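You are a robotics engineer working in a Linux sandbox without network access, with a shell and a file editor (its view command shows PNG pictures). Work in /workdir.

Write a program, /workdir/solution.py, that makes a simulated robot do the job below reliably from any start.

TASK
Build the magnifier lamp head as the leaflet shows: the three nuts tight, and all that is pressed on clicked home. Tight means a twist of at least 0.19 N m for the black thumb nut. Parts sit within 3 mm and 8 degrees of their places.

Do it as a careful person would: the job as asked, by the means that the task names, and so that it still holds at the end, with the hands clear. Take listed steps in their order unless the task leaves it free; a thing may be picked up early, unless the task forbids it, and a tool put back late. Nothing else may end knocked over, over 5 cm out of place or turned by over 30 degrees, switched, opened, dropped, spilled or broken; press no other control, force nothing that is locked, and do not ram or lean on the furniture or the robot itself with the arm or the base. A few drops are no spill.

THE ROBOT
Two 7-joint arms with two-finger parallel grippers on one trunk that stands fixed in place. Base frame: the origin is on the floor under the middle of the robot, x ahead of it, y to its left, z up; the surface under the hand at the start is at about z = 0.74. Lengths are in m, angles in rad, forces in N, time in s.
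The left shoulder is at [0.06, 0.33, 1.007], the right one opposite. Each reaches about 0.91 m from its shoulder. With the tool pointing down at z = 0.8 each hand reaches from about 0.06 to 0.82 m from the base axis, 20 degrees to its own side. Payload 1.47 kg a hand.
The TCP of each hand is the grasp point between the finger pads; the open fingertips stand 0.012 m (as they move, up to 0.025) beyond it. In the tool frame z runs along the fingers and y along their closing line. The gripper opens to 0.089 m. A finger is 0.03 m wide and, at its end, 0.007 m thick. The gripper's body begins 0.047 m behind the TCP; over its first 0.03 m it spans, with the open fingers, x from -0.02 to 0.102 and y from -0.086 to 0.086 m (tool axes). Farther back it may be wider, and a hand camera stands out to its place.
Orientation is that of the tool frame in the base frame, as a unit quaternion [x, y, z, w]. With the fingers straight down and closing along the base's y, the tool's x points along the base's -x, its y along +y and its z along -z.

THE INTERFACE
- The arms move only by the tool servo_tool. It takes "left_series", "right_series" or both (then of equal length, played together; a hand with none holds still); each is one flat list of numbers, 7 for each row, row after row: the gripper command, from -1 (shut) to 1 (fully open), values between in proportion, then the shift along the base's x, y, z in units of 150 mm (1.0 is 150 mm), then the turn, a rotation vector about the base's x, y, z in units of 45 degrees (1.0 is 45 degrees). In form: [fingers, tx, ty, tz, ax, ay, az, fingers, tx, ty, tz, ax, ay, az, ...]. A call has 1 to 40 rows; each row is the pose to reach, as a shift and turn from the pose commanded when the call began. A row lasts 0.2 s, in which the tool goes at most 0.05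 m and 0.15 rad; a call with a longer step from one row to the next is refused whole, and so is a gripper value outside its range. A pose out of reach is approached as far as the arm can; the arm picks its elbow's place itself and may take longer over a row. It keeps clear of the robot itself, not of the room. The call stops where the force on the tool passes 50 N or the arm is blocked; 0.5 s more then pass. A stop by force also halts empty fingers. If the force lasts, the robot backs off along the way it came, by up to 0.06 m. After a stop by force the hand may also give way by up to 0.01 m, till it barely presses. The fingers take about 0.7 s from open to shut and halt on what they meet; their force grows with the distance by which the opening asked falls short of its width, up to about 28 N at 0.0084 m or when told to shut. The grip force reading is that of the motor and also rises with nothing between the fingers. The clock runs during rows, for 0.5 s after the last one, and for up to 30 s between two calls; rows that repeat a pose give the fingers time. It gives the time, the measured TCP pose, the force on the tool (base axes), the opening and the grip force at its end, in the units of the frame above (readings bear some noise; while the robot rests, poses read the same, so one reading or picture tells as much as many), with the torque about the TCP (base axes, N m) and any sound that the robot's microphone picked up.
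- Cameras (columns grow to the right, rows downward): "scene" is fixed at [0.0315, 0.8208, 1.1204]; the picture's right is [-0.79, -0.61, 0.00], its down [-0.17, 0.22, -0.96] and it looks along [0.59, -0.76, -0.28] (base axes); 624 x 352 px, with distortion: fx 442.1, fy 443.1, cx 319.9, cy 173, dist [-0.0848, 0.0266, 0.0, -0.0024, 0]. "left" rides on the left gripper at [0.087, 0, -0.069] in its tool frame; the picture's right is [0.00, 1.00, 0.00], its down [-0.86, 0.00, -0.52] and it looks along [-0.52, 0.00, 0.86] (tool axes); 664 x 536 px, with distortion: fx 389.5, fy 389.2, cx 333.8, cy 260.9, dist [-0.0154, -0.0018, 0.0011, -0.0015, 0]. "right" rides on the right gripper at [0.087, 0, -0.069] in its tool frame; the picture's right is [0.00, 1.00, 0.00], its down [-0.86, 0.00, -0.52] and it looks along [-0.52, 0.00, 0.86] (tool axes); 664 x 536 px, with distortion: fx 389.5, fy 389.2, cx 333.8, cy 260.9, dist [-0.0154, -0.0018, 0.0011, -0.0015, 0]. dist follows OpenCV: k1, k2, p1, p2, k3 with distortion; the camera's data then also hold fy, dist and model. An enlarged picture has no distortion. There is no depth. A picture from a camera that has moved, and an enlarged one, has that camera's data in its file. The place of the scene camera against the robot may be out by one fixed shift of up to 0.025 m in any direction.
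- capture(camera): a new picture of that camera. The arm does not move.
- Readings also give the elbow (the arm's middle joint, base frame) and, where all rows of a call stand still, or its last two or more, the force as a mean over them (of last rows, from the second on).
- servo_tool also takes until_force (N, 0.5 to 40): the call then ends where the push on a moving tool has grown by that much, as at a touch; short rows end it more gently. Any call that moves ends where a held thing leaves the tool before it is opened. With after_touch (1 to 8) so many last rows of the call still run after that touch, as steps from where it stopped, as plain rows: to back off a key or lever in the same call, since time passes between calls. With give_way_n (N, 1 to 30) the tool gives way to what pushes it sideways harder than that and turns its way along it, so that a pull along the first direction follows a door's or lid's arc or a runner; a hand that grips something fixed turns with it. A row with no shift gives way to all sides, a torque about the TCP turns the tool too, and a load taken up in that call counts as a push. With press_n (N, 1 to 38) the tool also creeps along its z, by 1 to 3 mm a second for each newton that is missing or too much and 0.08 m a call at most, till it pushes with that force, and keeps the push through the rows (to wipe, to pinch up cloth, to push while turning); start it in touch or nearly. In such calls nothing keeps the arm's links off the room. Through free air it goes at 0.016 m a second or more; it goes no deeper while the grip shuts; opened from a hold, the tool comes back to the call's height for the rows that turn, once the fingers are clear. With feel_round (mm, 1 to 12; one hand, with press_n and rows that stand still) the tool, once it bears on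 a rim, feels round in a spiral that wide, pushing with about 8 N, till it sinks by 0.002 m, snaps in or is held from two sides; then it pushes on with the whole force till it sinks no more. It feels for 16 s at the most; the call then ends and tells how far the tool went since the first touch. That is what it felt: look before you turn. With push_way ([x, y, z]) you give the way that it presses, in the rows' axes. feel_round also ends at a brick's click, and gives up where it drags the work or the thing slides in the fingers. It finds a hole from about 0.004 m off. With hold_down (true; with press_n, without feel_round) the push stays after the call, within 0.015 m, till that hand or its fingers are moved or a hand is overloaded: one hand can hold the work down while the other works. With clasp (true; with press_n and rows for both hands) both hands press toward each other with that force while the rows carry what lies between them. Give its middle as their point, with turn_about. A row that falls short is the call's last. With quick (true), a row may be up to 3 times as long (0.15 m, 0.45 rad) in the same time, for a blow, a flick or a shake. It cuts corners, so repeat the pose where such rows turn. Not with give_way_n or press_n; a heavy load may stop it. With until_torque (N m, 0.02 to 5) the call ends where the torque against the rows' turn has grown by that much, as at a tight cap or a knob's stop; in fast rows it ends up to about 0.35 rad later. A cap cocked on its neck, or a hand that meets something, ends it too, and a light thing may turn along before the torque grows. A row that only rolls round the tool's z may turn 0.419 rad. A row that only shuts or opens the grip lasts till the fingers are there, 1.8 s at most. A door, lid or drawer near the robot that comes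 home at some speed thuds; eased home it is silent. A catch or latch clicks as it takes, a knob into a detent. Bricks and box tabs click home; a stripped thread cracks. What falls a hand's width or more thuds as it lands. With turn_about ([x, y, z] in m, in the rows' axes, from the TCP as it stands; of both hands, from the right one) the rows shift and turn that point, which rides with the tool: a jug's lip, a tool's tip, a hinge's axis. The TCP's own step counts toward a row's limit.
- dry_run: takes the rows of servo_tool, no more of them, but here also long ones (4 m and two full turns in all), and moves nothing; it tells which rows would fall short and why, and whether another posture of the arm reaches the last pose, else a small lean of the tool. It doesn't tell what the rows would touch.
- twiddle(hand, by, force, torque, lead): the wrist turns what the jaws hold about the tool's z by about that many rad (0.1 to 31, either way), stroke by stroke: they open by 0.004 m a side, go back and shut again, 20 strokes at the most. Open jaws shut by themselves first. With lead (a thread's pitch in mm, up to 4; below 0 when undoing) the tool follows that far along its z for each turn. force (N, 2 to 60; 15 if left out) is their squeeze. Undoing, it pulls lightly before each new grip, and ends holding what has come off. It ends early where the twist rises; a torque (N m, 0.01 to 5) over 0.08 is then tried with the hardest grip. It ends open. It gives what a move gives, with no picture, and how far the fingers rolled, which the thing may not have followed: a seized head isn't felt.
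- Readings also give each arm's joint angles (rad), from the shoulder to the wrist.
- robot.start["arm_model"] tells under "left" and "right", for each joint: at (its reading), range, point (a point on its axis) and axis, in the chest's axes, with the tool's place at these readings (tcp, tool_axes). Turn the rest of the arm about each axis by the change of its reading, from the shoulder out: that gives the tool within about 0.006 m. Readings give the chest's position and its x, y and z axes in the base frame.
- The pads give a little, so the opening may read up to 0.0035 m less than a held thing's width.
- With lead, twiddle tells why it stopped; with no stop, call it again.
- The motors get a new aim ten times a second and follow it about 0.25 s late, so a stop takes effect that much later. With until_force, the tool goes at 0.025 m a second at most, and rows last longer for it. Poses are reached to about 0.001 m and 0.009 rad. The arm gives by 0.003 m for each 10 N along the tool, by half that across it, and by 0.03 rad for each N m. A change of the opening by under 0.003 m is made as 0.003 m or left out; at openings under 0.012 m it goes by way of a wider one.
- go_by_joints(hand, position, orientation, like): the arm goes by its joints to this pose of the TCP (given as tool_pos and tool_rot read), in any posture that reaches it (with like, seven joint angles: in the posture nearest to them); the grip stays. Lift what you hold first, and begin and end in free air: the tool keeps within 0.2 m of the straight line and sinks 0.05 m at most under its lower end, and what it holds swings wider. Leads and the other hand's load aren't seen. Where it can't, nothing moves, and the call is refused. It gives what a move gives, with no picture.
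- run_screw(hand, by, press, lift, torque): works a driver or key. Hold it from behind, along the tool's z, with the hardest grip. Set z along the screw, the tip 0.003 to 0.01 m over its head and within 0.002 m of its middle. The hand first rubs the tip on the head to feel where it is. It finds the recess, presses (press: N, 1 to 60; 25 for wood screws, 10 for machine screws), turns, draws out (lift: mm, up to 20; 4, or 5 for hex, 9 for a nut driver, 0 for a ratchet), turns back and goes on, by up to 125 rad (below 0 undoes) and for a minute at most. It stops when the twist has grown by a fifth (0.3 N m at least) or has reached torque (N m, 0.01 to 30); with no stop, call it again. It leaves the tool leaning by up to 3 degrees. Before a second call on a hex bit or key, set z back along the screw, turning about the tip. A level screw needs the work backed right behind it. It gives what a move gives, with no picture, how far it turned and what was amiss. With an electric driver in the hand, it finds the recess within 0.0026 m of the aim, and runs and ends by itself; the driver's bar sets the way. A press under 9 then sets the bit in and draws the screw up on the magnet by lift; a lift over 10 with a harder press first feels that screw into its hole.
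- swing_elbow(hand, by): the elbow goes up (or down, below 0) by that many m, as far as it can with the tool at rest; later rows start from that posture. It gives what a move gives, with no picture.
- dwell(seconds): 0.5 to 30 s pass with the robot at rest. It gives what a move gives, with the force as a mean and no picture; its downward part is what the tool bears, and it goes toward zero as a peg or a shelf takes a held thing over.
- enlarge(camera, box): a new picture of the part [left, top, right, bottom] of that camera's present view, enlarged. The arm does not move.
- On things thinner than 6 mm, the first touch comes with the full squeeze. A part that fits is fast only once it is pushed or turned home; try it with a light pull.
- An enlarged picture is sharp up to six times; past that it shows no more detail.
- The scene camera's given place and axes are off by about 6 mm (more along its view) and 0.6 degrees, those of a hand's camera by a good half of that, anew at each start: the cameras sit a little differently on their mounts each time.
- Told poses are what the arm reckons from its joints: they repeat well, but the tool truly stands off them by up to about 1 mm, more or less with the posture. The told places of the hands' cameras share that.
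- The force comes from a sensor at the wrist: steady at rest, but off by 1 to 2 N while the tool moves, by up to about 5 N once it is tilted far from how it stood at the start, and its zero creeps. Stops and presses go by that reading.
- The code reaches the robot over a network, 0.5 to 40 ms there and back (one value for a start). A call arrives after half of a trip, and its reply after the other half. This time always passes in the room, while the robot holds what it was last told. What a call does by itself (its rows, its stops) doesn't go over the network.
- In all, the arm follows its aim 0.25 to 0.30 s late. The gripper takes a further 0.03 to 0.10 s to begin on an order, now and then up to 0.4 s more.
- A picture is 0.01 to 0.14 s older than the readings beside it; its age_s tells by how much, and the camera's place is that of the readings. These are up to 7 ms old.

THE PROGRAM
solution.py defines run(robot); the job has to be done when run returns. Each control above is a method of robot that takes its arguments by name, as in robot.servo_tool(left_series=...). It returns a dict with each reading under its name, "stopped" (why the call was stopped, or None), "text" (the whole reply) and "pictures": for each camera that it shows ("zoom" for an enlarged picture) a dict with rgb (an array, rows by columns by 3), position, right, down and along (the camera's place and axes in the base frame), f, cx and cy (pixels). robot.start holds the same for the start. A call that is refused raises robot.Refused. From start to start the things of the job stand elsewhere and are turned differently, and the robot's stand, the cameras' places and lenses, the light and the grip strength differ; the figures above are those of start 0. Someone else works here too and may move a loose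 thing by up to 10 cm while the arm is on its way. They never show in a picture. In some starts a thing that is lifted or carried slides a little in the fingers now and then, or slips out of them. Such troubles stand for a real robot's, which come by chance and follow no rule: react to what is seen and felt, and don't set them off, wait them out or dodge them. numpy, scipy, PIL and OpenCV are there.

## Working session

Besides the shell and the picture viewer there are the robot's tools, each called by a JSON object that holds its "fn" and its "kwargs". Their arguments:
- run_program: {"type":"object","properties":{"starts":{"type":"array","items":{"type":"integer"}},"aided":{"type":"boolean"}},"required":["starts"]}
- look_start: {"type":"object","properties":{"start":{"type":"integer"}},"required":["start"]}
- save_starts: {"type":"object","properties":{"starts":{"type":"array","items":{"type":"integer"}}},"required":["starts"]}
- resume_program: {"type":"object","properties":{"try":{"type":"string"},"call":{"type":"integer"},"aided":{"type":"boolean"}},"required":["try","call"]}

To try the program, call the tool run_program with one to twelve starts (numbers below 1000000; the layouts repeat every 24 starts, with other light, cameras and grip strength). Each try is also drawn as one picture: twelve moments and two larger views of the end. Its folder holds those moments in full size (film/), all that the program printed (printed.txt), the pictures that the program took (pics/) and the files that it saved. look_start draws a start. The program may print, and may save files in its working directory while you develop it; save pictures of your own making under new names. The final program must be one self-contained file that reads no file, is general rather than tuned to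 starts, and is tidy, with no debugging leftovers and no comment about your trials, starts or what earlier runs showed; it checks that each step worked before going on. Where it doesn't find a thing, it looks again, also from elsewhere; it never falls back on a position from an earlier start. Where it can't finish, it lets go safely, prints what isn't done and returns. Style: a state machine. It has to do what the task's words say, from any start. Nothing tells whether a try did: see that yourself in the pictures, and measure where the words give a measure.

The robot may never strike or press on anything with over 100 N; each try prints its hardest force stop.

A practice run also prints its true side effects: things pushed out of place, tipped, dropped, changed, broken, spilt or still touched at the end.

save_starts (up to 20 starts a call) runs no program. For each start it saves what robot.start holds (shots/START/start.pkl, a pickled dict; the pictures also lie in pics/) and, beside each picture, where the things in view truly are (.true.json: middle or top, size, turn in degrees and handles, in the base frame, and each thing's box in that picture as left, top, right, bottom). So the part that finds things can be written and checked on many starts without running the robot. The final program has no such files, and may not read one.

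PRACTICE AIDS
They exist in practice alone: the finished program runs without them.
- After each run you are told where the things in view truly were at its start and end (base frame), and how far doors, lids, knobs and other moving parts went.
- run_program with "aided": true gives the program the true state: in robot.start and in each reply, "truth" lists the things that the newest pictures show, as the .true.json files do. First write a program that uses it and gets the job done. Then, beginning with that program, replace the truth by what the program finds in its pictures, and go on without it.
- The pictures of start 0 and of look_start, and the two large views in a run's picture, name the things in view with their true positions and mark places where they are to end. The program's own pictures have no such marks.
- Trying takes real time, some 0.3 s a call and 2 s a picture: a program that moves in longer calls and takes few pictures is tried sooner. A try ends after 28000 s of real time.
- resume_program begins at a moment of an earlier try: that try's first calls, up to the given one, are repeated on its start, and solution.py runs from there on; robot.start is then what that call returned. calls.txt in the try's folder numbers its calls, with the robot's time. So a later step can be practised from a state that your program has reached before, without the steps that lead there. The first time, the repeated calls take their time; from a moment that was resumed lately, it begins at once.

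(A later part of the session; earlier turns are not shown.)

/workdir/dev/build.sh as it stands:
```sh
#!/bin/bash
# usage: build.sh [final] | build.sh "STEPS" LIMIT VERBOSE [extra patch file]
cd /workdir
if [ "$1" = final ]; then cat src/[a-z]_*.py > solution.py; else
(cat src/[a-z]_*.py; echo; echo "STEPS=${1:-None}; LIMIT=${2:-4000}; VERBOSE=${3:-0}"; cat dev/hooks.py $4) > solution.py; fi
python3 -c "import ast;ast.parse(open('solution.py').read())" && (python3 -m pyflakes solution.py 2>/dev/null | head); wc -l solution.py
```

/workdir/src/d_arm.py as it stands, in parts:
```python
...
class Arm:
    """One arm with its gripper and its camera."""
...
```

```bash
cd /workdir; cat dev/hooks.py
```

```text
# ===== development hooks =====
import pickle, time as _time, traceback
MAXSET = 12
STARTS = {(0.468, 0.257, 0.997): 3, (0.412, 0.211, 1.097): 8, (0.453, 0.246, 1.016): 5, (0.456, 0.081, 1.023): 17, (0.363, 0.144, 1.086): 9, (0.443, 0.137, 1.003): 2, (0.462, 0.238, 1.066): 11, (0.415, 0.206, 1.088): 25, (0.381, 0.091, 1.097): 13, (0.451, 0.106, 1.005): 6, (0.442, 0.137, 1.019): 14, (0.381, 0.091, 1.078): 19, (0.465, 0.287, 1.018): 24, (0.423, 0.188, 1.004): 7, (0.424, 0.186, 1.007): 0, (0.411, 0.211, 1.048): 10, (0.365, 0.142, 1.082): 18, (0.367, 0.136, 1.09): 15, (0.447, 0.122, 1.043): 12, (0.461, 0.031, 1.013): 16, (0.42, 0.194, 1.043): 4, (0.439, 0.148, 1.015): 1}
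np.set_printoptions(precision=1, suppress=True, linewidth=200)
_LOG = open('log.txt', 'w'); _VIEWS = []; _J = {}
def L(*a):
    j = _J.get('job'); t = j.arms[0].readings['time_s'] if j else 0
    print(f'{t:7.1f}', *a, file=_LOG, flush=True)
def ps(p): return f"{p.p*1e3} tilt {p.tilt/DEG:.1f} az {azimuth(p.R[:,2])/DEG:.0f} yaw {p.yaw/DEG:.1f}"
def truth_of(name, near):
    if not _J['aided']: return ''
    ts = [t for t in _J['truth'] if name.split()[-1] in t['name'] and name.split()[0] in t['name']]
    t = min(ts, key=lambda t: np.linalg.norm(np.subtract(t['centre'], near)), default=None)
    return f"TRUE {np.array(t['centre'])*1e3} T{t['tilt']} y{t['yaw']}" if t else 'TRUE none'
class Rb:
    def __init__(s, r): s.r = r; s.n = 0
    def __getattr__(s, n):
        f = getattr(s.r, n)
        if n in ('Refused', 'start'): return f
        def g(**k):
            s.n += 1
            try: r = f(**k)
            except s.r.Refused as e: L('   REFUSED', n, str(e)[:200]); raise
            if r.get('truth') and n == 'enlarge': _J['truth'] = r['truth']
            if n == 'go_by_joints': L('   JOINTS', k['hand'], r['stopped'])
            if n == 'swing_elbow': L('   swing', k['hand'], r[k['hand'] + '_elbow'], round(r[k['hand'] + '_joint angles'][6] / DEG), r['stopped'])
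            if n == 'dry_run':
                if 'fall short' in r['text']: L('   dry', r['text'][:110].replace('\n', '|').replace(' hand would fall short:',''))
                return r
            ex = ' | '.join(l for l in r['text'].split('\n') if not l.startswith(('left_', 'right_', 'chest', 'time_s', 'left joints', 'right joints', 'stops so far')))
            opts = {a: b for a, b in k.items() if not a.endswith('series') and a not in ('push_way', 'give_way_n', 'turn_about')}
            if n == 'servo_tool' and (ex or 'press_n' in opts or VERBOSE):
                for h in ('left', 'right'):
                    if h + '_series' in k: L(f'   #{s.n}', h[0], opts, np.array(r[h + '_tool_pos']) * 1e3, 'F', r[h + '_contact_force'], 'Tz', r[h + '_torque'][2], 'gap', r[h + '_finger_gap'], ex.replace("the force on the tool changed by as much as was asked; the commanded pos","TOUCH")[:(60 if "TOUCH" in ex or "changed by" in ex else 150)])
            return r
        return g
def _wrap(cls, name, after):
    f = getattr(cls, name)
    def g(self, *a, **k):
        t = _time.process_time(); r = f(self, *a, **k); after(self, r, _time.process_time() - t, *a, **k); return r
    setattr(cls, name, g)
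_View = View.__init__
def _vinit(self, picture, camera, tool, gap):
    _View(self, picture, camera, tool, gap); self.n = len(_VIEWS)
    _VIEWS.append(dict(pic={**picture, 'rgb': cv2.imencode('.jpg', picture['rgb'], [1, 97])[1]}, mount=(camera.mount.p, camera.mount.R), corr=(camera.correction.p, camera.correction.R), balance=camera.balance, gap=gap, tool=(tool.p, tool.R), state=_J.get('state'), truth=_J.get('truth'), side=_J['job'].arm.side if 'job' in _J else None))
View.__init__ = _vinit
_fit = fit
def fit(views, shape, pose, *a, **k):
    r = _fit(views, shape, pose, *a, **k)
    import sys
    who = sys._getframe(1).f_code.co_name
    if who in ('refit', 'pick', 'recognise'):
        d = (r.pose @ shape.middle - pose @ shape.middle) * 1e3; w = turn_vector(r.pose.R @ pose.R.T) / DEG
        if who == 'see_hold': d, w = d @ views[0].tool.R, w @ views[0].tool.R
        L('  fit', who, [v.n for v in views], f'{r.matched}/{r.visible}', 'moved', d, w, 'at', r.pose @ shape.middle * 1e3 if shape not in (HOUSING, HOODED_HOUSING) else r.pose.p * 1e3)
        _VIEWS[views[0].n].setdefault('fits', []).append((who, [v.n for v in views], next((k.name for k in KINDS if k.shape is shape), 'housing'), r.pose.p, r.pose.R))
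    return r
_wrap(Bench, 'recognise', lambda s, r, t, views, th, *a: L('  recognise', th.kind.name, [v.n for v in views], r and (r @ th.kind.shape.middle * 1e3, round(r.tilt / DEG, 1), round(r.yaw / DEG, 1)), 'was', th.middle * 1e3, truth_of(th.kind.name, th.middle), f'{t:.1f}s'))
_wrap(Bench, 'take_stock', lambda s, r, t, views, *a: L('  stock', [v.n for v in views], ' '.join(f"{th.kind.name[:6]}({th.middle[0]*1e3:.0f},{th.middle[1]*1e3:.0f})" for th in s.things), 'housing', ps(s.housing), 'mat', s.mat[1].p * 1e3, s.mat[0].solids[0].high * 1e3, round(s.mat[1].yaw / DEG, 2), f'{t:.1f}s'))
def _plan(s, p, t, *a):
    L('  plan', p and f"{p.arm.side} merit {p.merit:.2f} w {p.width*1e3:.0f} pick {p.pick.p*1e3} pitch {pitch_of(p.pick.R)/DEG:.0f} twist {p.arm.twist_at(p.pick)/DEG:.0f} spin {p.spin and round(p.spin/DEG)} rest {p.finishers and round(p.release_pitch/DEG)}", f'{t:.1f}s')
_wrap(Planner, 'to_seat', _plan); _wrap(Planner, 'to_rest', _plan)
_roll = Arm.roll
def _r(s, angle, *a, **k):
    y, F0, T0 = s.pose.yaw, s.force, s.reading('torque')[2]
    _roll(s, angle, *a, **k)
    if 'until_torque' in k: L('  stroke', round(wrap(y - s.pose.yaw) / DEG, 1), s.pose.p * 1e3, F0, T0, s.force, s.reading('torque')[2], s.gap, 'STOP' if s.stopped else '')
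Arm.roll = _r
_wrap(Arm, 'push', lambda s, r, t, f: L('  pushed', f, s.pose.p * 1e3, s.force, s.snapped, 'height %.1f' % _J['job'].height() if _J['job'].carrying else ''))
_wrap(Arm, 'touch_down', lambda s, r, t, d, f: L('  touch', f, s.pose.p * 1e3, s.force, 'height %.1f' % _J['job'].height() if _J['job'].carrying and _J['state'] == 'INSERT' else ''))
_tick = Job.tick_off
def _t(s):
    k, m = s.seat.kind, s.bench.housing @ s.seat.pose() @ s.seat.kind.shape.middle
    if _J['aided'] and k.fixing in (Fixing.PRESSED, Fixing.PRESSED_BY_BOTH): s.arm.rise(); s.arm.look(); L('  DONE', k.name, m * 1e3, truth_of(k.name, m))
    r = _tick(s)
    if STEPS: s.bench.things = _J.pop('keep', s.bench.things)
    return r
def _t2(s):
    _J['keep'] = [t for t in s.bench.things if t is not s.thing and any(q.kind is t.kind and q not in s.bench.seated and q is not s.seat for q in LEAFLET)]
    return _t(s)
Job.tick_off = _t2
def run(robot):
    rb = Rb(robot); job = Job(rb); _J.update(job=job, aided='truth' in robot.start, truth=[])
    start = STARTS[min(STARTS, key=lambda k: np.linalg.norm(np.subtract(k, robot.start['left_tool_pos'])))]
    _J['start'] = start
    steps = STEPS.get(start) if isinstance(STEPS, dict) else STEPS
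    if steps:
        job.open_seats = [LEAFLET[i] for i in steps]
        if 3 not in steps: job.twists_due = []
        _ts = Bench.take_stock
        Bench.take_stock = lambda s, views, kinds: _ts(s, views, [k for k in KINDS if any(seat.kind is k and seat not in s.seated for seat in LEAFLET)])
    for st in State:
        if st is State.DONE: continue
        def mk(st, f):
            def g():
                _J['state'] = st.name; a = job.arm
                L(st.name, job.open_seats[0].kind.name if job.open_seats else '', f'#{rb.n}', a.side[0], f'tw {a.twist/DEG:.0f}/{a.twist_at(a.pose)/DEG:.0f} elbow {a.reading("elbow")[2]:.2f}', a.reading('joint angles')[[0, 2, 4]])
                if (a.readings['time_s'] > LIMIT or job.setbacks > MAXSET) and st not in (State.FINISH, State.GIVE_UP): return State.FINISH
                try: return f()
                except Trouble as e: L('TROUBLE', e); raise
            return g
        setattr(job, st.name.lower(), mk(st, getattr(job, st.name.lower())))
    try: job.run(); print('open', len(job.open_seats), 'slack', len(job.twists_due))
    except Exception: L(traceback.format_exc()); print(traceback.format_exc()[-600:])
    finally:
        pickle.dump(_VIEWS, open('views.pkl', 'wb')); print('time', job.arms[0].readings['time_s'], 'calls', rb.n, 'views', len(_VIEWS))
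def nuts_true(job):
    if not _J['aided']: return ''
    out = []
    for at in STUDS:
        p = job.bench.housing @ (np.array([*at, 40]) * MM)
        t = [q for q in _J['truth'] if 'nut' in q['name'] and apart(q['centre'], p) < 0.01]
        out.append(f"{t[0]['yaw']:.0f}/{t[0]['centre'][2]*1e3:.0f}" if t else '-')
    return ' '.join(out)
_wr = Job.wrench_nut
def _w(s, seat, flip):
    tw = []; roll = s.arm.roll
    def r(a, **k):
        roll(a, **k); tw.append(round(100 * (s.arm.reading("torque")[2] - s.arm.idle_torque - np.cross(k['turn_about'], s.arm.force)[2])))
    s.arm.roll = r; before = nuts_true(s)
    try: res = _wr(s, seat, flip)
    finally: del s.arm.roll
    if _J['aided']: s.arm.look()
    L('  wrench', LEAFLET.index(seat) - 3, tw, round(res, 2), 'nuts', before, '->', nuts_true(s)); return res
Job.wrench_nut = _w
_fh = fit_held
def fit_held(view, kind, expected):
    t = _time.process_time(); r = _fh(view, kind, expected); m = kind.shape.middle
    L('  fit see_hold', [view.n], f'{r.matched}/{r.visible}', 'moved', (r.pose @ m - expected @ m) * 1e3 @ view.tool.R, turn_vector(r.pose.R @ expected.R.T) / DEG @ view.tool.R, f'{_time.process_time() - t:.1f}s', truth_of(kind.name, expected @ m), 'seen', r.pose @ m * 1e3)
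    _VIEWS[view.n].setdefault('fits', []).append(('see_hold', [view.n], kind.name, r.pose.p, r.pose.R)); _VIEWS[view.n]['expected'] = (kind.name, expected.p, expected.R)
    return r
_wrap(Arm, 'feel_height', lambda s, r, t, p: L('  height error', s.side, round(s.height_error * 1e3, 1)))
```

```bash
cd /workdir; cat > /tmp/patch_press.py <<'EOF'
_push0 = Arm.push
def _weak(s, forces):
    return _push0(s, (5,) if _J['job'].carrying else forces)
Arm.push = _weak
EOF
dev/build.sh "[12,13,14,15]" 2500 0 /tmp/patch_press.py
```

```text
2780 solution.py
```

{"fn": "run_program", "kwargs": {"starts": [1,9,11,19], "aided": true}}

```text
start 1: the program ran to its end; ended at 575 s after 467 calls; force stops 0; side effects: none; picture: runs/044_start1/film.png
truly, at the start (base frame, m): cushion ring middle [0.789, -0.276, 0.754], turned -128.0 degrees; magnifier lens middle [0.636, -0.3, 0.757], turned -66.0 degrees; clamp ring middle [0.741, -0.133, 0.756], turned -90.0 degrees; black thumb nut middle [0.541, -0.093, 0.757], turned 5.0 degrees; black thumb nut middle [0.476, 0.037, 0.749], turned 29.0 degrees; black thumb nut middle [0.63, -0.188, 0.757], turned 158.0 degrees; yellow bulb unit middle [0.564, 0.212, 0.759], turned -55.0 degrees; yellow bulb unit middle [0.488, 0.293, 0.759], turned -17.0 degrees; yellow bulb unit middle [0.522, 0.344, 0.759], turned -173.0 degrees; purple bulb unit middle [0.565, 0.258, 0.759], turned 56.0 degrees; purple bulb unit middle [0.496, 0.422, 0.759], turned -84.0 degrees; purple bulb unit middle [0.472, 0.343, 0.749], turned -66.0 degrees; lamp driver middle [0.63, -0.093, 0.76], turned -118.0 degrees; red plug-in fuse middle [0.548, -0.252, 0.755], turned -62.0 degrees; neck hood middle [0.769, 0.137, 0.768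], turned -90.0 degrees; dimmer knob middle [0.769, -0.021, 0.758], turned -90.0 degrees
truly, at the end (base frame, m): cushion ring middle [0.789, -0.276, 0.754], turned -128.0 degrees; clamp ring middle [0.741, -0.133, 0.756], turned -90.0 degrees; black thumb nut middle [0.541, -0.093, 0.757], turned 5.0 degrees; black thumb nut middle [0.476, 0.037, 0.749], turned 29.0 degrees; black thumb nut middle [0.63, -0.188, 0.757], turned 158.0 degrees; yellow bulb unit middle [0.564, 0.212, 0.759], turned -55.0 degrees; yellow bulb unit middle [0.488, 0.293, 0.759], turned -17.0 degrees; yellow bulb unit middle [0.522, 0.344, 0.759], turned -173.0 degrees; purple bulb unit middle [0.565, 0.258, 0.759], turned 56.0 degrees; purple bulb unit middle [0.496, 0.422, 0.759], turned -84.0 degrees; purple bulb unit middle [0.472, 0.343, 0.749], turned -66.0 degrees; lamp driver middle [0.737, 0.057, 0.769], turned -90.0 degrees; neck hood middle [0.749, 0.057, 0.777], turned -90.0 degrees; dimmer knob middle [0.749, 0.057, 0.794], turned -90.0 degrees; diffuser ring middle [0.696, 0.319, 0.759], turned -90.0 degrees
open 0 slack 0
time 575.4 calls 467 views 82

start 9: the program ran to its end; ended at 594 s after 467 calls; force stops 0; side effects: none; picture: runs/044_start9/film.png
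truly, at the start (base frame, m): cushion ring middle [0.783, -0.354, 0.754], turned 173.0 degrees; magnifier lens middle [0.671, -0.323, 0.757], turned -90.0 degrees; clamp ring middle [0.81, -0.182, 0.756], turned 93.0 degrees; black thumb nut middle [0.64, -0.403, 0.749], turned -18.0 degrees; black thumb nut middle [0.551, -0.155, 0.757], turned 20.0 degrees; black thumb nut middle [0.589, -0.307, 0.757], turned 87.0 degrees; yellow bulb unit middle [0.653, 0.138, 0.759], turned -89.0 degrees; yellow bulb unit middle [0.514, 0.302, 0.749], turned -92.0 degrees; yellow bulb unit middle [0.575, 0.217, 0.759], turned 7.0 degrees; purple bulb unit middle [0.552, 0.337, 0.759], turned 15.0 degrees; purple bulb unit middle [0.52, 0.041, 0.749], turned -61.0 degrees; purple bulb unit middle [0.538, 0.419, 0.749], turned 59.0 degrees; lamp driver middle [0.696, -0.15, 0.76], turned -85.0 degrees; red plug-in fuse middle [0.719, -0.207, 0.755], turned 122.0 degrees; neck hood middle [0.819, 0.087, 0.768], turned -90.0 degrees; dimmer knob middle [0.819, -0.071, 0.758], turned -90.0 degrees
truly, at the end (base frame, m): cushion ring middle [0.783, -0.354, 0.754], turned 173.0 degrees; magnifier lens middle [0.671, -0.323, 0.757], turned -90.0 degrees; clamp ring middle [0.81, -0.182, 0.756], turned 93.0 degrees; black thumb nut middle [0.641, -0.403, 0.749], turned -18.0 degrees; black thumb nut middle [0.551, -0.155, 0.757], turned 20.0 degrees; black thumb nut middle [0.589, -0.307, 0.757], turned 87.0 degrees; yellow bulb unit middle [0.653, 0.138, 0.759], turned -89.0 degrees; yellow bulb unit middle [0.514, 0.302, 0.749], turned -92.0 degrees; yellow bulb unit middle [0.575, 0.217, 0.759], turned 7.0 degrees; purple bulb unit middle [0.552, 0.337, 0.759], turned 15.0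 degrees; purple bulb unit middle [0.52, 0.041, 0.749], turned -61.0 degrees; purple bulb unit middle [0.538, 0.419, 0.749], turned 59.0 degrees; lamp driver middle [0.787, 0.007, 0.769], turned -90.0 degrees; red plug-in fuse middle [0.819, 0.007, 0.768], turned 91.0 degrees; neck hood middle [0.799, 0.007, 0.777], turned -90.0 degrees; dimmer knob middle [0.799, 0.007, 0.794], turned -98.0 degrees
open 0 slack 0
time 593.8 calls 467 views 79

start 11: the program ran to its end; ended at 649 s after 534 calls; force stops 0; side effects: none; picture: runs/044_start11/film.png
truly, at the start (base frame, m): cushion ring middle [0.545, -0.349, 0.754], turned 144.0 degrees; magnifier lens middle [0.73, -0.312, 0.757], turned -9.0 degrees; clamp ring middle [0.791, -0.183, 0.756], turned -90.0 degrees; black thumb nut middle [0.597, 0.197, 0.757], turned 28.0 degrees; black thumb nut middle [0.522, 0.052, 0.747], turned 52.0 degrees; black thumb nut middle [0.563, -0.254, 0.757], turned 82.0 degrees; yellow bulb unit middle [0.681, 0.159, 0.759], turned 114.0 degrees; yellow bulb unit middle [0.576, 0.417, 0.749], turned 94.0 degrees; yellow bulb unit middle [0.542, 0.302, 0.759], turned 154.0 degrees; purple bulb unit middle [0.517, 0.42, 0.749], turned -84.0 degrees; purple bulb unit middle [0.518, 0.135, 0.749], turned 115.0 degrees; purple bulb unit middle [0.664, 0.209, 0.759], turned 129.0 degrees; lamp driver middle [0.519, -0.147, 0.755], turned -56.0 degrees; red plug-in fuse middle [0.686, -0.237, 0.755], turned -142.0 degrees; neck hood middle [0.819, 0.087, 0.768], turned -90.0 degrees; dimmer knob middle [0.701, -0.182, 0.758], turned -5.0 degrees
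truly, at the end (base frame, m): cushion ring middle [0.545, -0.349, 0.754], turned 144.0 degrees; magnifier lens middle [0.73, -0.312, 0.757], turned -9.0 degrees; clamp ring middle [0.791, -0.183, 0.756], turned -90.0 degrees; black thumb nut middle [0.597, 0.197, 0.757], turned 28.0 degrees; black thumb nut middle [0.522, 0.052, 0.747], turned 52.0 degrees; black thumb nut middle [0.563, -0.254, 0.757], turned 82.0 degrees; yellow bulb unit middle [0.681, 0.159, 0.759], turned 114.0 degrees; yellow bulb unit middle [0.576, 0.417, 0.749], turned 94.0 degrees; yellow bulb unit middle [0.542, 0.302, 0.759], turned 154.0 degrees; purple bulb unit middle [0.517, 0.42, 0.749], turned -84.0 degrees; purple bulb unit middle [0.518, 0.135, 0.749], turned 115.0 degrees; purple bulb unit middle [0.664, 0.209, 0.759], turned 129.0 degrees; neck hood middle [0.799, 0.007, 0.777], turned -90.0 degrees; dimmer knob middle [0.799, 0.007, 0.794], turned 6.0 degrees; diffuser ring middle [0.754, 0.365, 0.759], turned -85.0 degrees
open 0 slack 0
time 649.0 calls 534 views 85

start 19: the program ran to its end; ended at 558 s after 458 calls; force stops 0; side effects: none; picture: runs/044_start19/film.png
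truly, at the start (base frame, m): cushion ring middle [0.621, -0.4, 0.754], turned -88.0 degrees; magnifier lens middle [0.418, -0.387, 0.757], turned 79.0 degrees; clamp ring middle [0.641, -0.233, 0.756], turned -90.0 degrees; black thumb nut middle [0.553, -0.234, 0.757], turned 106.0 degrees; black thumb nut middle [0.372, -0.195, 0.747], turned -104.0 degrees; black thumb nut middle [0.403, -0.294, 0.757], turned -8.0 degrees; yellow bulb unit middle [0.439, 0.097, 0.759], turned -90.0 degrees; yellow bulb unit middle [0.413, 0.292, 0.759], turned -96.0 degrees; yellow bulb unit middle [0.53, 0.377, 0.749], turned -1.0 degrees; purple bulb unit middle [0.39, 0.355, 0.759], turned -27.0 degrees; purple bulb unit middle [0.371, 0.279, 0.749], turned -27.0 degrees; purple bulb unit middle [0.372, 0.169, 0.749], turned -89.0 degrees; lamp driver middle [0.356, -0.098, 0.75], turned 121.0 degrees; red plug-in fuse middle [0.694, -0.329, 0.755], turned -137.0 degrees; neck hood middle [0.669, 0.037, 0.768], turned -90.0 degrees; dimmer knob middle [0.669, -0.121, 0.758], turned -90.0 degrees
truly, at the end (base frame, m): cushion ring middle [0.621, -0.4, 0.754], turned -88.0 degrees; magnifier lens middle [0.418, -0.387, 0.757], turned 79.0 degrees; clamp ring middle [0.641, -0.233, 0.756], turned -90.0 degrees; black thumb nut middle [0.553, -0.234, 0.757], turned 106.0 degrees; black thumb nut middle [0.372, -0.195, 0.747], turned -104.0 degrees; black thumb nut middle [0.403, -0.294, 0.757], turned -8.0 degrees; yellow bulb unit middle [0.439, 0.097, 0.759], turned -90.0 degrees; yellow bulb unit middle [0.413, 0.292, 0.759], turned -96.0 degrees; yellow bulb unit middle [0.53, 0.377, 0.749], turned -1.0 degrees; purple bulb unit middle [0.39, 0.355, 0.759], turned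 -27.0 degrees; purple bulb unit middle [0.371, 0.279, 0.749], turned -27.0 degrees; purple bulb unit middle [0.372, 0.169, 0.749], turned -89.0 degrees; lamp driver middle [0.637, -0.043, 0.769], turned 90.0 degrees; red plug-in fuse middle [0.669, -0.043, 0.768], turned 90.0 degrees; neck hood middle [0.649, -0.043, 0.777], turned -90.0 degrees; dimmer knob middle [0.649, -0.043, 0.794], turned -75.0 degrees
open 0 slack 0
time 557.8 calls 458 views 78
```

```bash
cd /workdir; grep -E "TROUBLE|pushed \(15|left the tool|pop|DONE" runs/044_*/log.txt | cut -c1-190
```

```text
runs/044_start1/log.txt:  308.0   pushed (15, 24, 31, 38) [767.8  56.8 805.6] [-0.5 -0.2  5. ] True 
runs/044_start1/log.txt:  311.9   DONE fuse [769.2  57.8 767.7] TRUE [769.  57. 768.] T0 y90.0
runs/044_start1/log.txt:  399.2   pushed (15, 24, 31, 38) [741.6  60.5 807.4] [0.  0.2 7.4] True 
runs/044_start1/log.txt:  403.2   DONE lamp driver [737.8  57.7 768.5] TRUE [737.  57. 769.] T0 y-90.0
runs/044_start1/log.txt:  490.4   pushed (15, 24, 31, 38) [749.3  53.4 813.3] [0.6 0.9 1.2] True 
runs/044_start1/log.txt:  493.6   DONE neck hood [749.6  57.2 777.2] TRUE [749.  57. 777.] T0 y-90.0
runs/044_start1/log.txt:  568.3   pushed (15, 24, 31, 38) [750.3  53.5 830.2] [1.5 0.7 0.7] True 
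runs/044_start1/log.txt:  572.0   DONE dimmer knob [749.4  57.2 794.1] TRUE [749.  57. 794.] T0 y-90.0
runs/044_start11/log.txt:  273.7   pushed (15, 24, 31, 38) [817.6   6.5 805.3] [-0.7 -0.7  8.4] True 
runs/044_start11/log.txt:  277.9   DONE fuse [818.7   7.8 767.6] TRUE [819.   7. 768.] T0 y91.0
runs/044_start11/log.txt:  426.2   pushed (15, 24, 31, 38) [784.1   5.8 807.3] [-0.9 -0.3  7.8] True 
runs/044_start11/log.txt:  430.2   DONE lamp driver [786.7   8.  768.7] TRUE [787.   7. 769.] T0 y-90.0
runs/044_start11/log.txt:  530.4   pushed (15, 24, 31, 38) [796.5   9.3 812.1] [-0.6  0.8  6.3] True 
runs/044_start11/log.txt:  535.5   DONE neck hood [799.    7.8 776.8] TRUE [799.   7. 777.] T0 y-90.0
runs/044_start11/log.txt:  641.3   pushed (15, 24, 31, 38) [798.2   7.2 829.8] [-1.6 -1.5  9.4] True 
runs/044_start11/log.txt:  645.2   DONE dimmer knob [798.8   7.5 793.8] TRUE [799.   7. 794.] T0 y6.0
runs/044_start19/log.txt:  278.7   pushed (15, 24, 31, 38) [668.8 -43.6 801.3] [-0.4 -0.3  5. ] True 
runs/044_start19/log.txt:  281.5   DONE fuse [668.9 -43.1 767.5] TRUE [669. -43. 768.] T0 y90.0
runs/044_start19/log.txt:  367.4   pushed (15, 24, 31, 38) [636.8 -43.2 803.4] [1.5 1.2 4.7] True 
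runs/044_start19/log.txt:  370.4   DONE lamp driver [637.2 -43.1 768.5] TRUE [637. -43. 769.] T0 y90.0
runs/044_start19/log.txt:  456.7   pushed (15, 24, 31, 38) [648.8 -41.2 809. ] [ 0.  -0.9  6.3] True 
runs/044_start19/log.txt:  461.2   DONE neck hood [649.5 -42.8 777. ] TRUE [649. -43. 777.] T0 y-90.0
runs/044_start19/log.txt:  550.1   pushed (15, 24, 31, 38) [648.  -43.4 825.8] [-0.1  0.   6.7] True 
runs/044_start19/log.txt:  553.9   DONE dimmer knob [649.  -42.9 793.5] TRUE [649. -43. 794.] T0 y-75.0
runs/044_start9/log.txt:  276.0   pushed (15, 24, 31, 38) [817.8   5.6 805.1] [-2.2 -0.7  9.6] True 
runs/044_start9/log.txt:  280.9   DONE fuse [819.7   6.9 767.8] TRUE [819.   7. 768.] T0 y91.0
runs/044_start9/log.txt:  385.9   pushed (15, 24, 31, 38) [785.    5.  807.3] [0.1 0.9 6.5] True 
runs/044_start9/log.txt:  389.8   DONE lamp driver [787.8   6.7 768.7] TRUE [787.   7. 769.] T0 y-90.0
runs/044_start9/log.txt:  486.4   pushed (15, 24, 31, 38) [796.8   6.8 812.7] [-1.8  1.5  8.9] True 
runs/044_start9/log.txt:  491.0   DONE neck hood [798.5   6.1 777.1] TRUE [799.   7. 777.] T0 y-90.0
runs/044_start9/log.txt:  585.9   pushed (15, 24, 31, 38) [799.3   5.8 830. ] [-1.7 -0.8  9.6] True 
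runs/044_start9/log.txt:  589.9   DONE dimmer knob [800.1   6.7 793.8] TRUE [799.   7. 794.] T0 y-98.0
```

```bash
cd /workdir; cat src/a_geometry.py src/e_bench.py
```

```text
"""Builds the magnifier lamp head in the order of its leaflet.

The file runs from the general to the particular: poses and solids, the parts, the cameras and
the fitting of parts to pictures, the arms, what is known of the bench, the choice of grasps,
and last the state machine that does the job.  Lengths are in m unless they are marked MM.
"""
import collections
import enum
import functools
import itertools
from dataclasses import dataclass, replace, field

import cv2
import numpy as np
from scipy.optimize import least_squares
from scipy.spatial.transform import Rotation

MM = 0.001
DEG = np.pi / 180
UP = np.array([0.0, 0.0, 1.0])
TABLE_Z = 0.740
MAT_Z = 0.750


# ---------------------------------------------------------------------------------------------
# Poses and solids
# ---------------------------------------------------------------------------------------------

def turn(vector):
    return Rotation.from_rotvec(np.asarray(vector, float)).as_matrix()


def turn_vector(matrix):
    return Rotation.from_matrix(matrix).as_rotvec()


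def turn_onto(a, b):
    """The smallest turn that takes the unit vector a to b, as a rotation vector."""
    axis = np.cross(a, b)
    sine = np.linalg.norm(axis)
    return (axis / sine if sine > 1e-9 else np.array([1.0, 0, 0])) * np.arctan2(sine, a @ b)


def heading(angle):
    return np.array([np.cos(angle), np.sin(angle), 0.0])


def azimuth(vector):
    return np.arctan2(vector[1], vector[0])


def wrap(angle, period=2 * np.pi):
    return (angle + period / 2) % period - period / 2


def apart(a, b):
    """The distance between two points as seen from above."""
    return float(np.hypot(a[0] - b[0], a[1] - b[1]))


class Pose:
    """A rigid motion.  pose @ other chains two of them; pose @ points moves points."""

    def __init__(self, p=(0, 0, 0), R=np.eye(3)):
        self.p = np.array(p, float)
        self.R = np.array(R, float)

    def __matmul__(self, other):
        if isinstance(other, Pose):
            return Pose(self.R @ other.p + self.p, self.R @ other.R)
        return np.asarray(other) @ self.R.T + self.p

    def inverse(self):
        return Pose(-self.p @ self.R, self.R.T)

    def shifted(self, by):
        return Pose(self.p + by, self.R)

    def at_height(self, z):
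        return Pose((self.p[0], self.p[1], z), self.R)

    def nudged(self, step):
        """Shifted by step[:3] and turned about its origin by step[3:], in the outer axes."""
        return Pose(self.p + step[:3], turn(step[3:]) @ self.R)

    @property
    def yaw(self):
        return azimuth(self.R[:, 0])

    @property
    def tilt(self):
        return float(np.arccos(np.clip(self.R[2, 2], -1, 1)))


def level(p=(0, 0, 0), yaw=0.0):
    return Pose(p, turn(UP * yaw))


def attitude(yaw, pitch=0.0):
    """A tool that points down, its camera on the side of yaw; pitch swings both that way."""
    return turn(UP * yaw) @ turn((0, -pitch, 0)) @ np.diag([1.0, -1.0, -1.0])


def lean_and_yaw(R):
    """Splits a tool's attitude so that R = turn(lean) @ attitude(yaw)."""
    lean = turn_onto(-UP, R[:, 2])
    return lean, azimuth((turn(-lean) @ R)[:, 0])


def pitch_of(R):
    return float(np.arctan2(R[2, 0], -R[2, 2]))


def slab(start, step, low, high):
    """Where the lines start + t * step enter and leave the span from low to high."""
    step = np.where(np.abs(step) < 1e-9, 1e-9, step)
    a, b = (low - start) / step, (high - start) / step
    return np.minimum(a, b), np.maximum(a, b)


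def signed_distance(beyond):
    """The distance from a solid, given how far a point lies beyond each pair of its faces."""
    return np.linalg.norm(np.maximum(beyond, 0), axis=-1) + np.minimum(beyond.max(axis=-1), 0)


class Block:
    """A box between two corners, given in mm."""

    def __init__(self, low, high):
        self.low, self.high = np.minimum(low, high) * MM, np.maximum(low, high) * MM

    def distance(self, points):
        return signed_distance(np.maximum(self.low - points, points - self.high))

    def crossed(self, starts, steps):
        enter, leave = slab(starts, steps, self.low, self.high)
        return np.maximum(enter.max(axis=1), 0) < np.minimum(leave.min(axis=1), 1)

    def skin(self, spacing):
        axes = [np.linspace(a, b, int(np.ceil((b - a) / spacing)) + 1)
                for a, b in zip(self.low, self.high)]
        points = np.stack(np.meshgrid(*axes), axis=-1).reshape(-1, 3)
        return points[self.distance(points) > -1e-6]

    def lid(self):
        return rectangle(*(0.7 * self.high[:2] / MM), self.high[2] / MM)[:, :3]


class Tube:
    """An upright tube, given in mm; with no inner radius it is a cylinder."""

    def __init__(self, inner, outer, bottom, top, at=(0, 0)):
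        self.inner, self.outer = inner * MM, outer * MM
        self.bottom, self.top = bottom * MM, top * MM
        self.at = np.array(at[:2]) * MM

    def distance(self, points):
        r, z = np.linalg.norm(points[..., :2] - self.at, axis=-1), points[..., 2]
        radial = np.maximum(r - self.outer, self.inner - r if self.inner else -1.0)
        return signed_distance(np.stack([radial, np.maximum(z - self.top, self.bottom - z)], -1))

    def crossed(self, starts, steps):
        enter, leave = slab(starts[:, 2], steps[:, 2], self.bottom, self.top)
        start, step = starts[:, :2] - self.at, steps[:, :2]
        square = (step ** 2).sum(axis=1) + 1e-12
        nearest = -(start * step).sum(axis=1) / square
        miss = ((start + nearest[:, None] * step) ** 2).sum(axis=1)
        outer, inner = (np.sqrt(np.maximum(r ** 2 - miss, 0) / square)
                        for r in (self.outer, self.inner))
        enter = np.maximum(np.maximum(enter, nearest - outer), 0)
        leave = np.minimum(np.minimum(leave, nearest + outer), 1)
        return (enter < leave) & ((enter < nearest - inner) | (leave > nearest + inner))

    def skin(self, spacing):
        count = max(8, int(2 * np.pi * self.outer / spacing))
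        return np.concatenate([circle(r / MM, z / MM, self.at / MM, count)[:, :3]
                               for r in {self.inner, self.outer} for z in (self.bottom, self.top)])

    def lid(self):
        return circle((self.inner + self.outer) / 2 / MM, self.top / MM)[:, :3]


def walls(at, half_x, half_y, thickness, top):
    """The four walls round a rectangular bay."""
    (x, y), far_x, far_y = at, half_x + thickness, half_y + thickness
    return [block for side in (1, -1) for block in (
        Block((x + side * half_x, y - far_y, 0), (x + side * far_x, y + far_y, top)),
        Block((x - far_x, y + side * half_y, 0), (x + far_x, y + side * far_y, top)))]


def circle(radius, z, at=(0, 0), count=48, arc=(0, 360)):
    """Rows of a point and its tangent along a level circle that is given in mm."""
    angles = np.radians(arc[0] + (arc[1] - arc[0]) * (np.arange(count) + 0.5) / count)
    cos, sin, zero = np.cos(angles), np.sin(angles), np.zeros(count)
    return np.column_stack([(at[0] + radius * cos) * MM, (at[1] + radius * sin) * MM,
                            zero + z * MM, -sin, cos, zero])


def segment(a, b, count):
    a, b = np.multiply(a, MM), np.multiply(b, MM)
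    along = np.linspace(0.12, 0.88, count)[:, None]
    return np.hstack([a + along * (b - a), np.tile((b - a) / np.linalg.norm(b - a), (count, 1))])


def rectangle(half_x, half_y, z, at=(0, 0), count=8):
    corners = [(at[0] + half_x * i, at[1] + half_y * j, z)
               for i, j in ((1, 1), (-1, 1), (-1, -1), (1, -1), (1, 1))]
    return np.concatenate([segment(a, b, count) for a, b in zip(corners, corners[1:])])


def lathed(*profile):
    """Points on a round thing with this profile of (radius, height) in mm."""
    return np.concatenate([circle(r, z, count=36)[:, :3] for r, z in profile])


def rounded_box(x, y, z, radius):
    """Points on a standing box with rounded edges, given in mm."""
    points = [(np.multiply(corner, np.array([x, y, z]) / 2 - radius) + (0, 0, z / 2)
               + np.multiply(corner, way) / np.linalg.norm(way) * radius) * MM
              for corner in itertools.product((-1, 1), repeat=3)
              for way in itertools.product((0, 1), repeat=3) if any(way)]
    return np.array(points)


class Shape:
    """Solids, the edges that show on them, and points whose hull gives their outline."""

    def __init__(self, solids, edges=(), hull=None):
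        self.solids = solids
        self.edges = np.concatenate([np.zeros((0, 6)), *edges])
        self.hull = hull

    def distance(self, points):
        return np.min([solid.distance(points) for solid in self.solids], axis=0)

    def hides(self, points, eye):
        steps = eye - points
        starts = points + steps * (1 * MM / np.linalg.norm(steps, axis=1, keepdims=True))
        return np.any([solid.crossed(starts, steps) for solid in self.solids], axis=0)

    def skin(self, spacing):
        return np.concatenate([solid.skin(spacing) for solid in self.solids])

    def points(self):
        return self.skin(4 * MM) if self.hull is None else self.hull

    @property
    def crest(self):
        """The topmost edges."""
        return self.edges[self.edges[:, 2] > self.edges[:, 2].max() - 0.5 * MM]

    def middle(self):
        return UP * self.skin(0.05)[:, 2].max() / 2

    def radius(self):
        return float(np.linalg.norm(self.skin(0.05) - self.middle, axis=1).max())


# ---------------------------------------------------------------------------------------------
# What is known of the bench
# ---------------------------------------------------------------------------------------------

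@dataclass(eq=False)
class Thing:
    """A loose part.  Until it has been seen from near by, only its middle may be known."""
    kind: Kind
    pose: Pose
    known: bool = True

    @property
    def middle(self):
        return self.pose @ self.kind.shape.middle

    def obstacle(self):
        if self.known:
            return self.kind.shape, self.pose
        radius = self.kind.shape.radius / MM
        return Shape([Tube(0, radius + 1, -10, 1.6 * radius)]), self.pose.at_height(MAT_Z)


class Bench:
    """The mat, the leaflet behind it, the housing with what sits in it, and the loose parts."""

    def __init__(self, housing):
        self.housing = housing
        self.seated = {}
        self.things = []
        self.phantoms = []
        self.mat = self.leaflet = self.table = None

    def cover(self):
        """The shapes and poses of the parts that sit in the housing."""
        return [(seat.kind.shape, self.housing @ pose) for seat, pose in self.seated.items()]

    def scenery(self):
        return [(HOUSING, self.housing), *self.cover()]

    def obstacles(self, but=None):
        """All that is in the way; mere patches of colour in the housing are likely its own."""
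        return [self.leaflet, *self.scenery(),
                *(thing.obstacle() for thing in self.things if thing is not but
                  and (thing.known or not self.in_housing(thing.middle)))]

    def in_housing(self, points):
        x, y, _ = np.moveaxis(self.housing.inverse() @ points / MM, -1, 0)
        return (np.hypot(x, y) < 105) | ((abs(x - 140) < 45) & (abs(y) < 31))

    def covers_stack(self, thing):
        """Whether the thing is one of the stacked rings, and lies on the housing."""
        return thing.kind.stacked and self.in_housing(thing.middle)

    def nearest_to(self, point, but):
        """The loose thing that comes nearest to a point at which the fingers lack room."""
        def distance(thing):
            shape, pose = thing.obstacle()
            return shape.distance(pose.inverse() @ point)

        near = [thing for thing in self.things if thing is not but and distance(thing) < 0.07]
        if not near:
            raise Trouble(f"no hand can get to the seat of the {but.kind.name}")
        return min(near, key=distance)

    def above_ground(self, points):
        shape, pose = self.mat
        return np.minimum(points[..., 2] - TABLE_Z, shape.distance(pose.inverse() @ points))

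    def room(self, points, but=None, enough=0.01):
        """How far each point is from the nearest obstacle, up to what is enough."""
        room = np.full(len(points), enough)
        for shape, pose in self.obstacles(but):
            near = np.linalg.norm(points - pose @ shape.middle, axis=1) < shape.radius + enough
            if near.any():
                room[near] = np.minimum(room[near], shape.distance(pose.inverse() @ points[near]))
        return room

    def clearance(self, points, but=None):
        """The least distance from the obstacles; below 0 also for points that graze the ground."""
        if self.above_ground(points).min() < 1 * MM:
            return -1 * MM
        return self.room(points, but).min()

    def wrist_clearance(self, middles):
        table = self.table.distance(self.mat[1].inverse() @ middles)
        return min(table.min(), self.room(middles, enough=0.1).min()) - WRIST_RADIUS

    def free_spots(self, thing):
        """Places on the mat with room for the thing, and how much room there is to spare."""
        (shape, pose), radius = self.mat, thing.kind.shape.radius
        half = shape.solids[0].high[:2] - min(radius + 0.01, 0.07)
        grid = itertools.product(*(np.linspace(-h, h, int(h / 0.01)) for h in half), [4 * MM])
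        spots = pose @ np.array(list(grid))
        spare = self.room(spots, thing, radius + 0.045) - radius
        free = (spare > (0.022 if thing.kind.small else 0.004)) & (
            np.linalg.norm(spots - self.housing.p, axis=1) > 0.1)
        return spots[free] - 4 * MM * UP, spare[free]

    def misfit(self, pose, seat):
        """How far a part at this pose is beside its seat, how high it is in mm, and its tilt."""
        inside = self.housing.inverse() @ pose
        return apart(inside.p, seat.pose().p), inside.p[2] / MM, inside.tilt

    def sits_in(self, thing, seat):
        beside, height, tilt = self.misfit(thing.pose, seat)
        if seat.kind.stacked:
            return beside < 2.5 * MM and abs(height - seat.home) + 45 * tilt < 2.2
        return (beside < 2.5 * MM and height < seat.entered
                and tilt < (8 if seat.kind.small else 3) * DEG)

    def find_mat(self, views):
        chart = Chart(self.housing.p[:2] - (0.3, 0.55), self.housing.p[:2] + (0.35, 0.55))
        blue = chart.blend(views, MAT_Z, [view.painted(MAT_BLUE) for view in views]) > 0.5
        blue = cv2.morphologyEx(blue.astype(np.uint8), cv2.MORPH_OPEN, np.ones((7, 7)))
        borders = cv2.findContours(blue, cv2.RETR_EXTERNAL, cv2.CHAIN_APPROX_NONE)[0]
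        borders = [border for border in borders if cv2.contourArea(border) * chart.CELL ** 2 > 0.01]
        if not borders:
            raise Trouble("the mat is not in sight")
        cells = np.concatenate(borders)[:, 0]
        axes = level(yaw=wrap(cv2.minAreaRect(cells)[2] * DEG, np.pi / 2))
        points = (chart.points(MAT_Z)[cells[:, 1], cells[:, 0]] @ axes.R)[:, :2]
        low, high = (np.array([np.median(row[abs(row - end(row)) < 7 * MM]) for row in points.T])
                     for end in (np.min, np.max))
        self.lay_out(axes @ Pose((*(low + high) / 2, MAT_Z)), *((high - low) / 2 / MM + 2))

    def lay_out(self, pose, x, y):
        """Notes the mat, and what the arms keep out of: the leaflet and the neighbours' places."""
        self.mat = Shape([Block((-x, -y, -20), (x, y, 0))]), pose
        self.table = Shape([Block((-x - 60, -y - 50, -100), (x + 300, y + 50, 0)),
                            *(Block((-x - 100, side * (y + 50), -100), (x + 300, side * 1000, 70))
                              for side in (1, -1))])
        self.leaflet = (Shape([Block((0, -240, -150), (300, 240, 0))]),
                        pose @ Pose((x * MM + 0.02, 0, TABLE_Z - MAT_Z), turn((0, -52 * DEG, 0))))

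    def chart(self):
        shape, pose = self.mat
        half = shape.solids[0].high[:2] + 0.12
        return Chart(pose.p[:2] - half, pose.p[:2] + half)

    def on_table(self, points):
        """Which points are over the table, and not behind the leaflet's foot."""
        shape, pose = self.mat
        x, y, _ = np.moveaxis(pose.inverse() @ points, -1, 0)
        half_x, half_y, _ = shape.solids[0].high
        back = half_x + np.where(abs(y) < 0.24, 0.02, 0.07)
        return (-half_x - 0.026 < x) & (x < back) & (abs(y) < half_y + 0.06)

    def find_small(self, views, kind):
        """Small patches of the kind's colour, the likeliest first."""
        chart = self.chart()
        inside = self.in_housing(chart.points(MAT_Z))
        z = MAT_Z + np.where(inside, 19, 5) * MM
        score = chart.blend(views, z, [view.painted(kind.paint) for view in views])
        score = cv2.GaussianBlur(score, (0, 0), 5 * MM / chart.CELL)
        score = cv2.morphologyEx(score, cv2.MORPH_TOPHAT,
                                 cv2.getStructuringElement(cv2.MORPH_ELLIPSE, (41, 41)))
        score = score * self.on_table(chart.points(MAT_Z))
        score[inside] *= 0.5 if kind.paint is BLACK else 0.9
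        places = [np.append(place, z[index]) for place, index in chart.peaks(score, 0.2, 0.02, 16)]
        alike = [(shape, pose) for shape, pose in self.obstacles() if shape in
                 [other.shape for other in KINDS if other.paint == kind.paint]]
        return [Thing(kind, Pose(place - kind.shape.middle), known=False) for place in places
                if all(shape.distance(pose.inverse() @ np.append(place[:2], pose.p[2] + 5 * MM))
                       > 8 * MM for shape, pose in alike)]

    def find_large(self, views, kind):
        def allowed(pose):
            return self.on_table(pose.p) and apart(pose.p, self.housing.p) > 0.02

        result = recognise_large(views, kind, self.chart(), self.scenery(), 0.3, allowed)
        return [Thing(kind, result.pose)] if result and result.share > 0.3 else []

    def take_stock(self, views, kinds):
        """Lists the loose parts of these kinds."""
        self.things = []
        for kind in sorted(kinds, key=lambda kind: kind.small):
            self.things += (self.find_small if kind.small else self.find_large)(views, kind)

    def has_twin(self, thing, middle):
        """Whether the part at this place is on the list already."""
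        return any(other is not thing and other.kind is thing.kind and other.known
                   and apart(other.middle, middle) < 5 * MM for other in self.things)

    def unknown_neighbours(self, thing):
        """The things that may be in the way of the fingers at this one."""
        return [other for other in self.things if not other.known
                and apart(other.middle, thing.middle) < 0.042 and not self.in_housing(other.middle)]

    def unknown_round_housing(self):
        """The things that may be in the way of the housing when it is shifted."""
        return [thing for thing in self.things if not thing.known
                and HOUSING.distance(self.housing.inverse() @ thing.middle) < 0.06
                and not self.in_housing(thing.middle)]

    def doubts(self, thing):
        """How often such a thing has been looked for there in vain."""
        return sum(other.kind is thing.kind and apart(other.middle, thing.middle) < 0.012
                   for other in self.phantoms)

    def buries(self, points):
        """Whether any of the points lie deep in the housing's own body."""
        return HOUSING.distance(self.housing.inverse() @ points).min() < -3.3 * MM

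    def in_seat(self, views, seat):
        """Fits of the seat's part, at the heights at which it may sit or hang in the seat."""
        kind, cover = seat.kind, self.scenery()
        heights = np.arange(seat.home, seat.mouth + 2, 3)
        fits = [fit(views, kind.shape, self.housing @ seat.pose(height), (2, 2, 3, 4, 4, 3),
                    (3, 2, 1.5, 1, 0.8, 0.7), cover) for height in heights]
        return [result for result in fits if paint_share(views, kind, result.pose) > 0.5]

    def recognise(self, views, thing, seat=None):
        """The thing's pose in pictures from near by, or None if it is not there."""
        kind, cover = thing.kind, self.scenery()
        fits = self.in_seat(views, seat) if seat else []
        if thing.known and not seat:
            fits.append(fit(views, kind.shape, thing.pose, (5, 5, 5, 6, 6, 8),
                            (4, 3, 2, 1.5, 1, 0.8, 0.7), cover))
        if kind.small:
            result = recognise_small(views, kind, thing.middle, cover)
            if result and not self.buries(result.pose @ kind.shape.skin(2 * MM)):
                fits.append(result)
        elif not fits or best_of(fits).share < 0.75:
            span = kind.shape.radius + 0.04
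            chart = Chart(thing.middle[:2] - span, thing.middle[:2] + span)
            fits.append(recognise_large(views, kind, chart, cover, 0.6))
        best = best_of(filter(None, fits))
        return best.pose if best and best.share > 0.6 and best.matched > 50 else None

    def refit(self, views, held=()):
        """Corrects the housing's pose if it is near the known one; tells whether that was so."""
        hooded = any(seat.kind is HOOD for seat in self.seated)
        for wide in ((), (8, 6, 5, 4)):
            result = fit(views, HOODED_HOUSING if hooded else HOUSING, self.housing,
                         (5, 5, 1.5, 0.2, 0.2, 5), (*wide, 3, 2, 1.5, 1, 0.8, 0.8),
                         [*self.cover(), *held])
            if result.share > 0.62 and result.matched > 30:
                self.housing = level(result.pose.p, result.pose.yaw)
                return True
        return False

    def locate(self, views, held=()):
        """Brings the housing's pose up to date from pictures taken over it."""
        if not self.refit(views, held):
            result = find_housing(views, self.housing, self.cover(), radius=0.12)
            if result is None:
                raise Trouble("the housing is not in sight")
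            self.housing = level(result.pose.p, result.pose.yaw)
```

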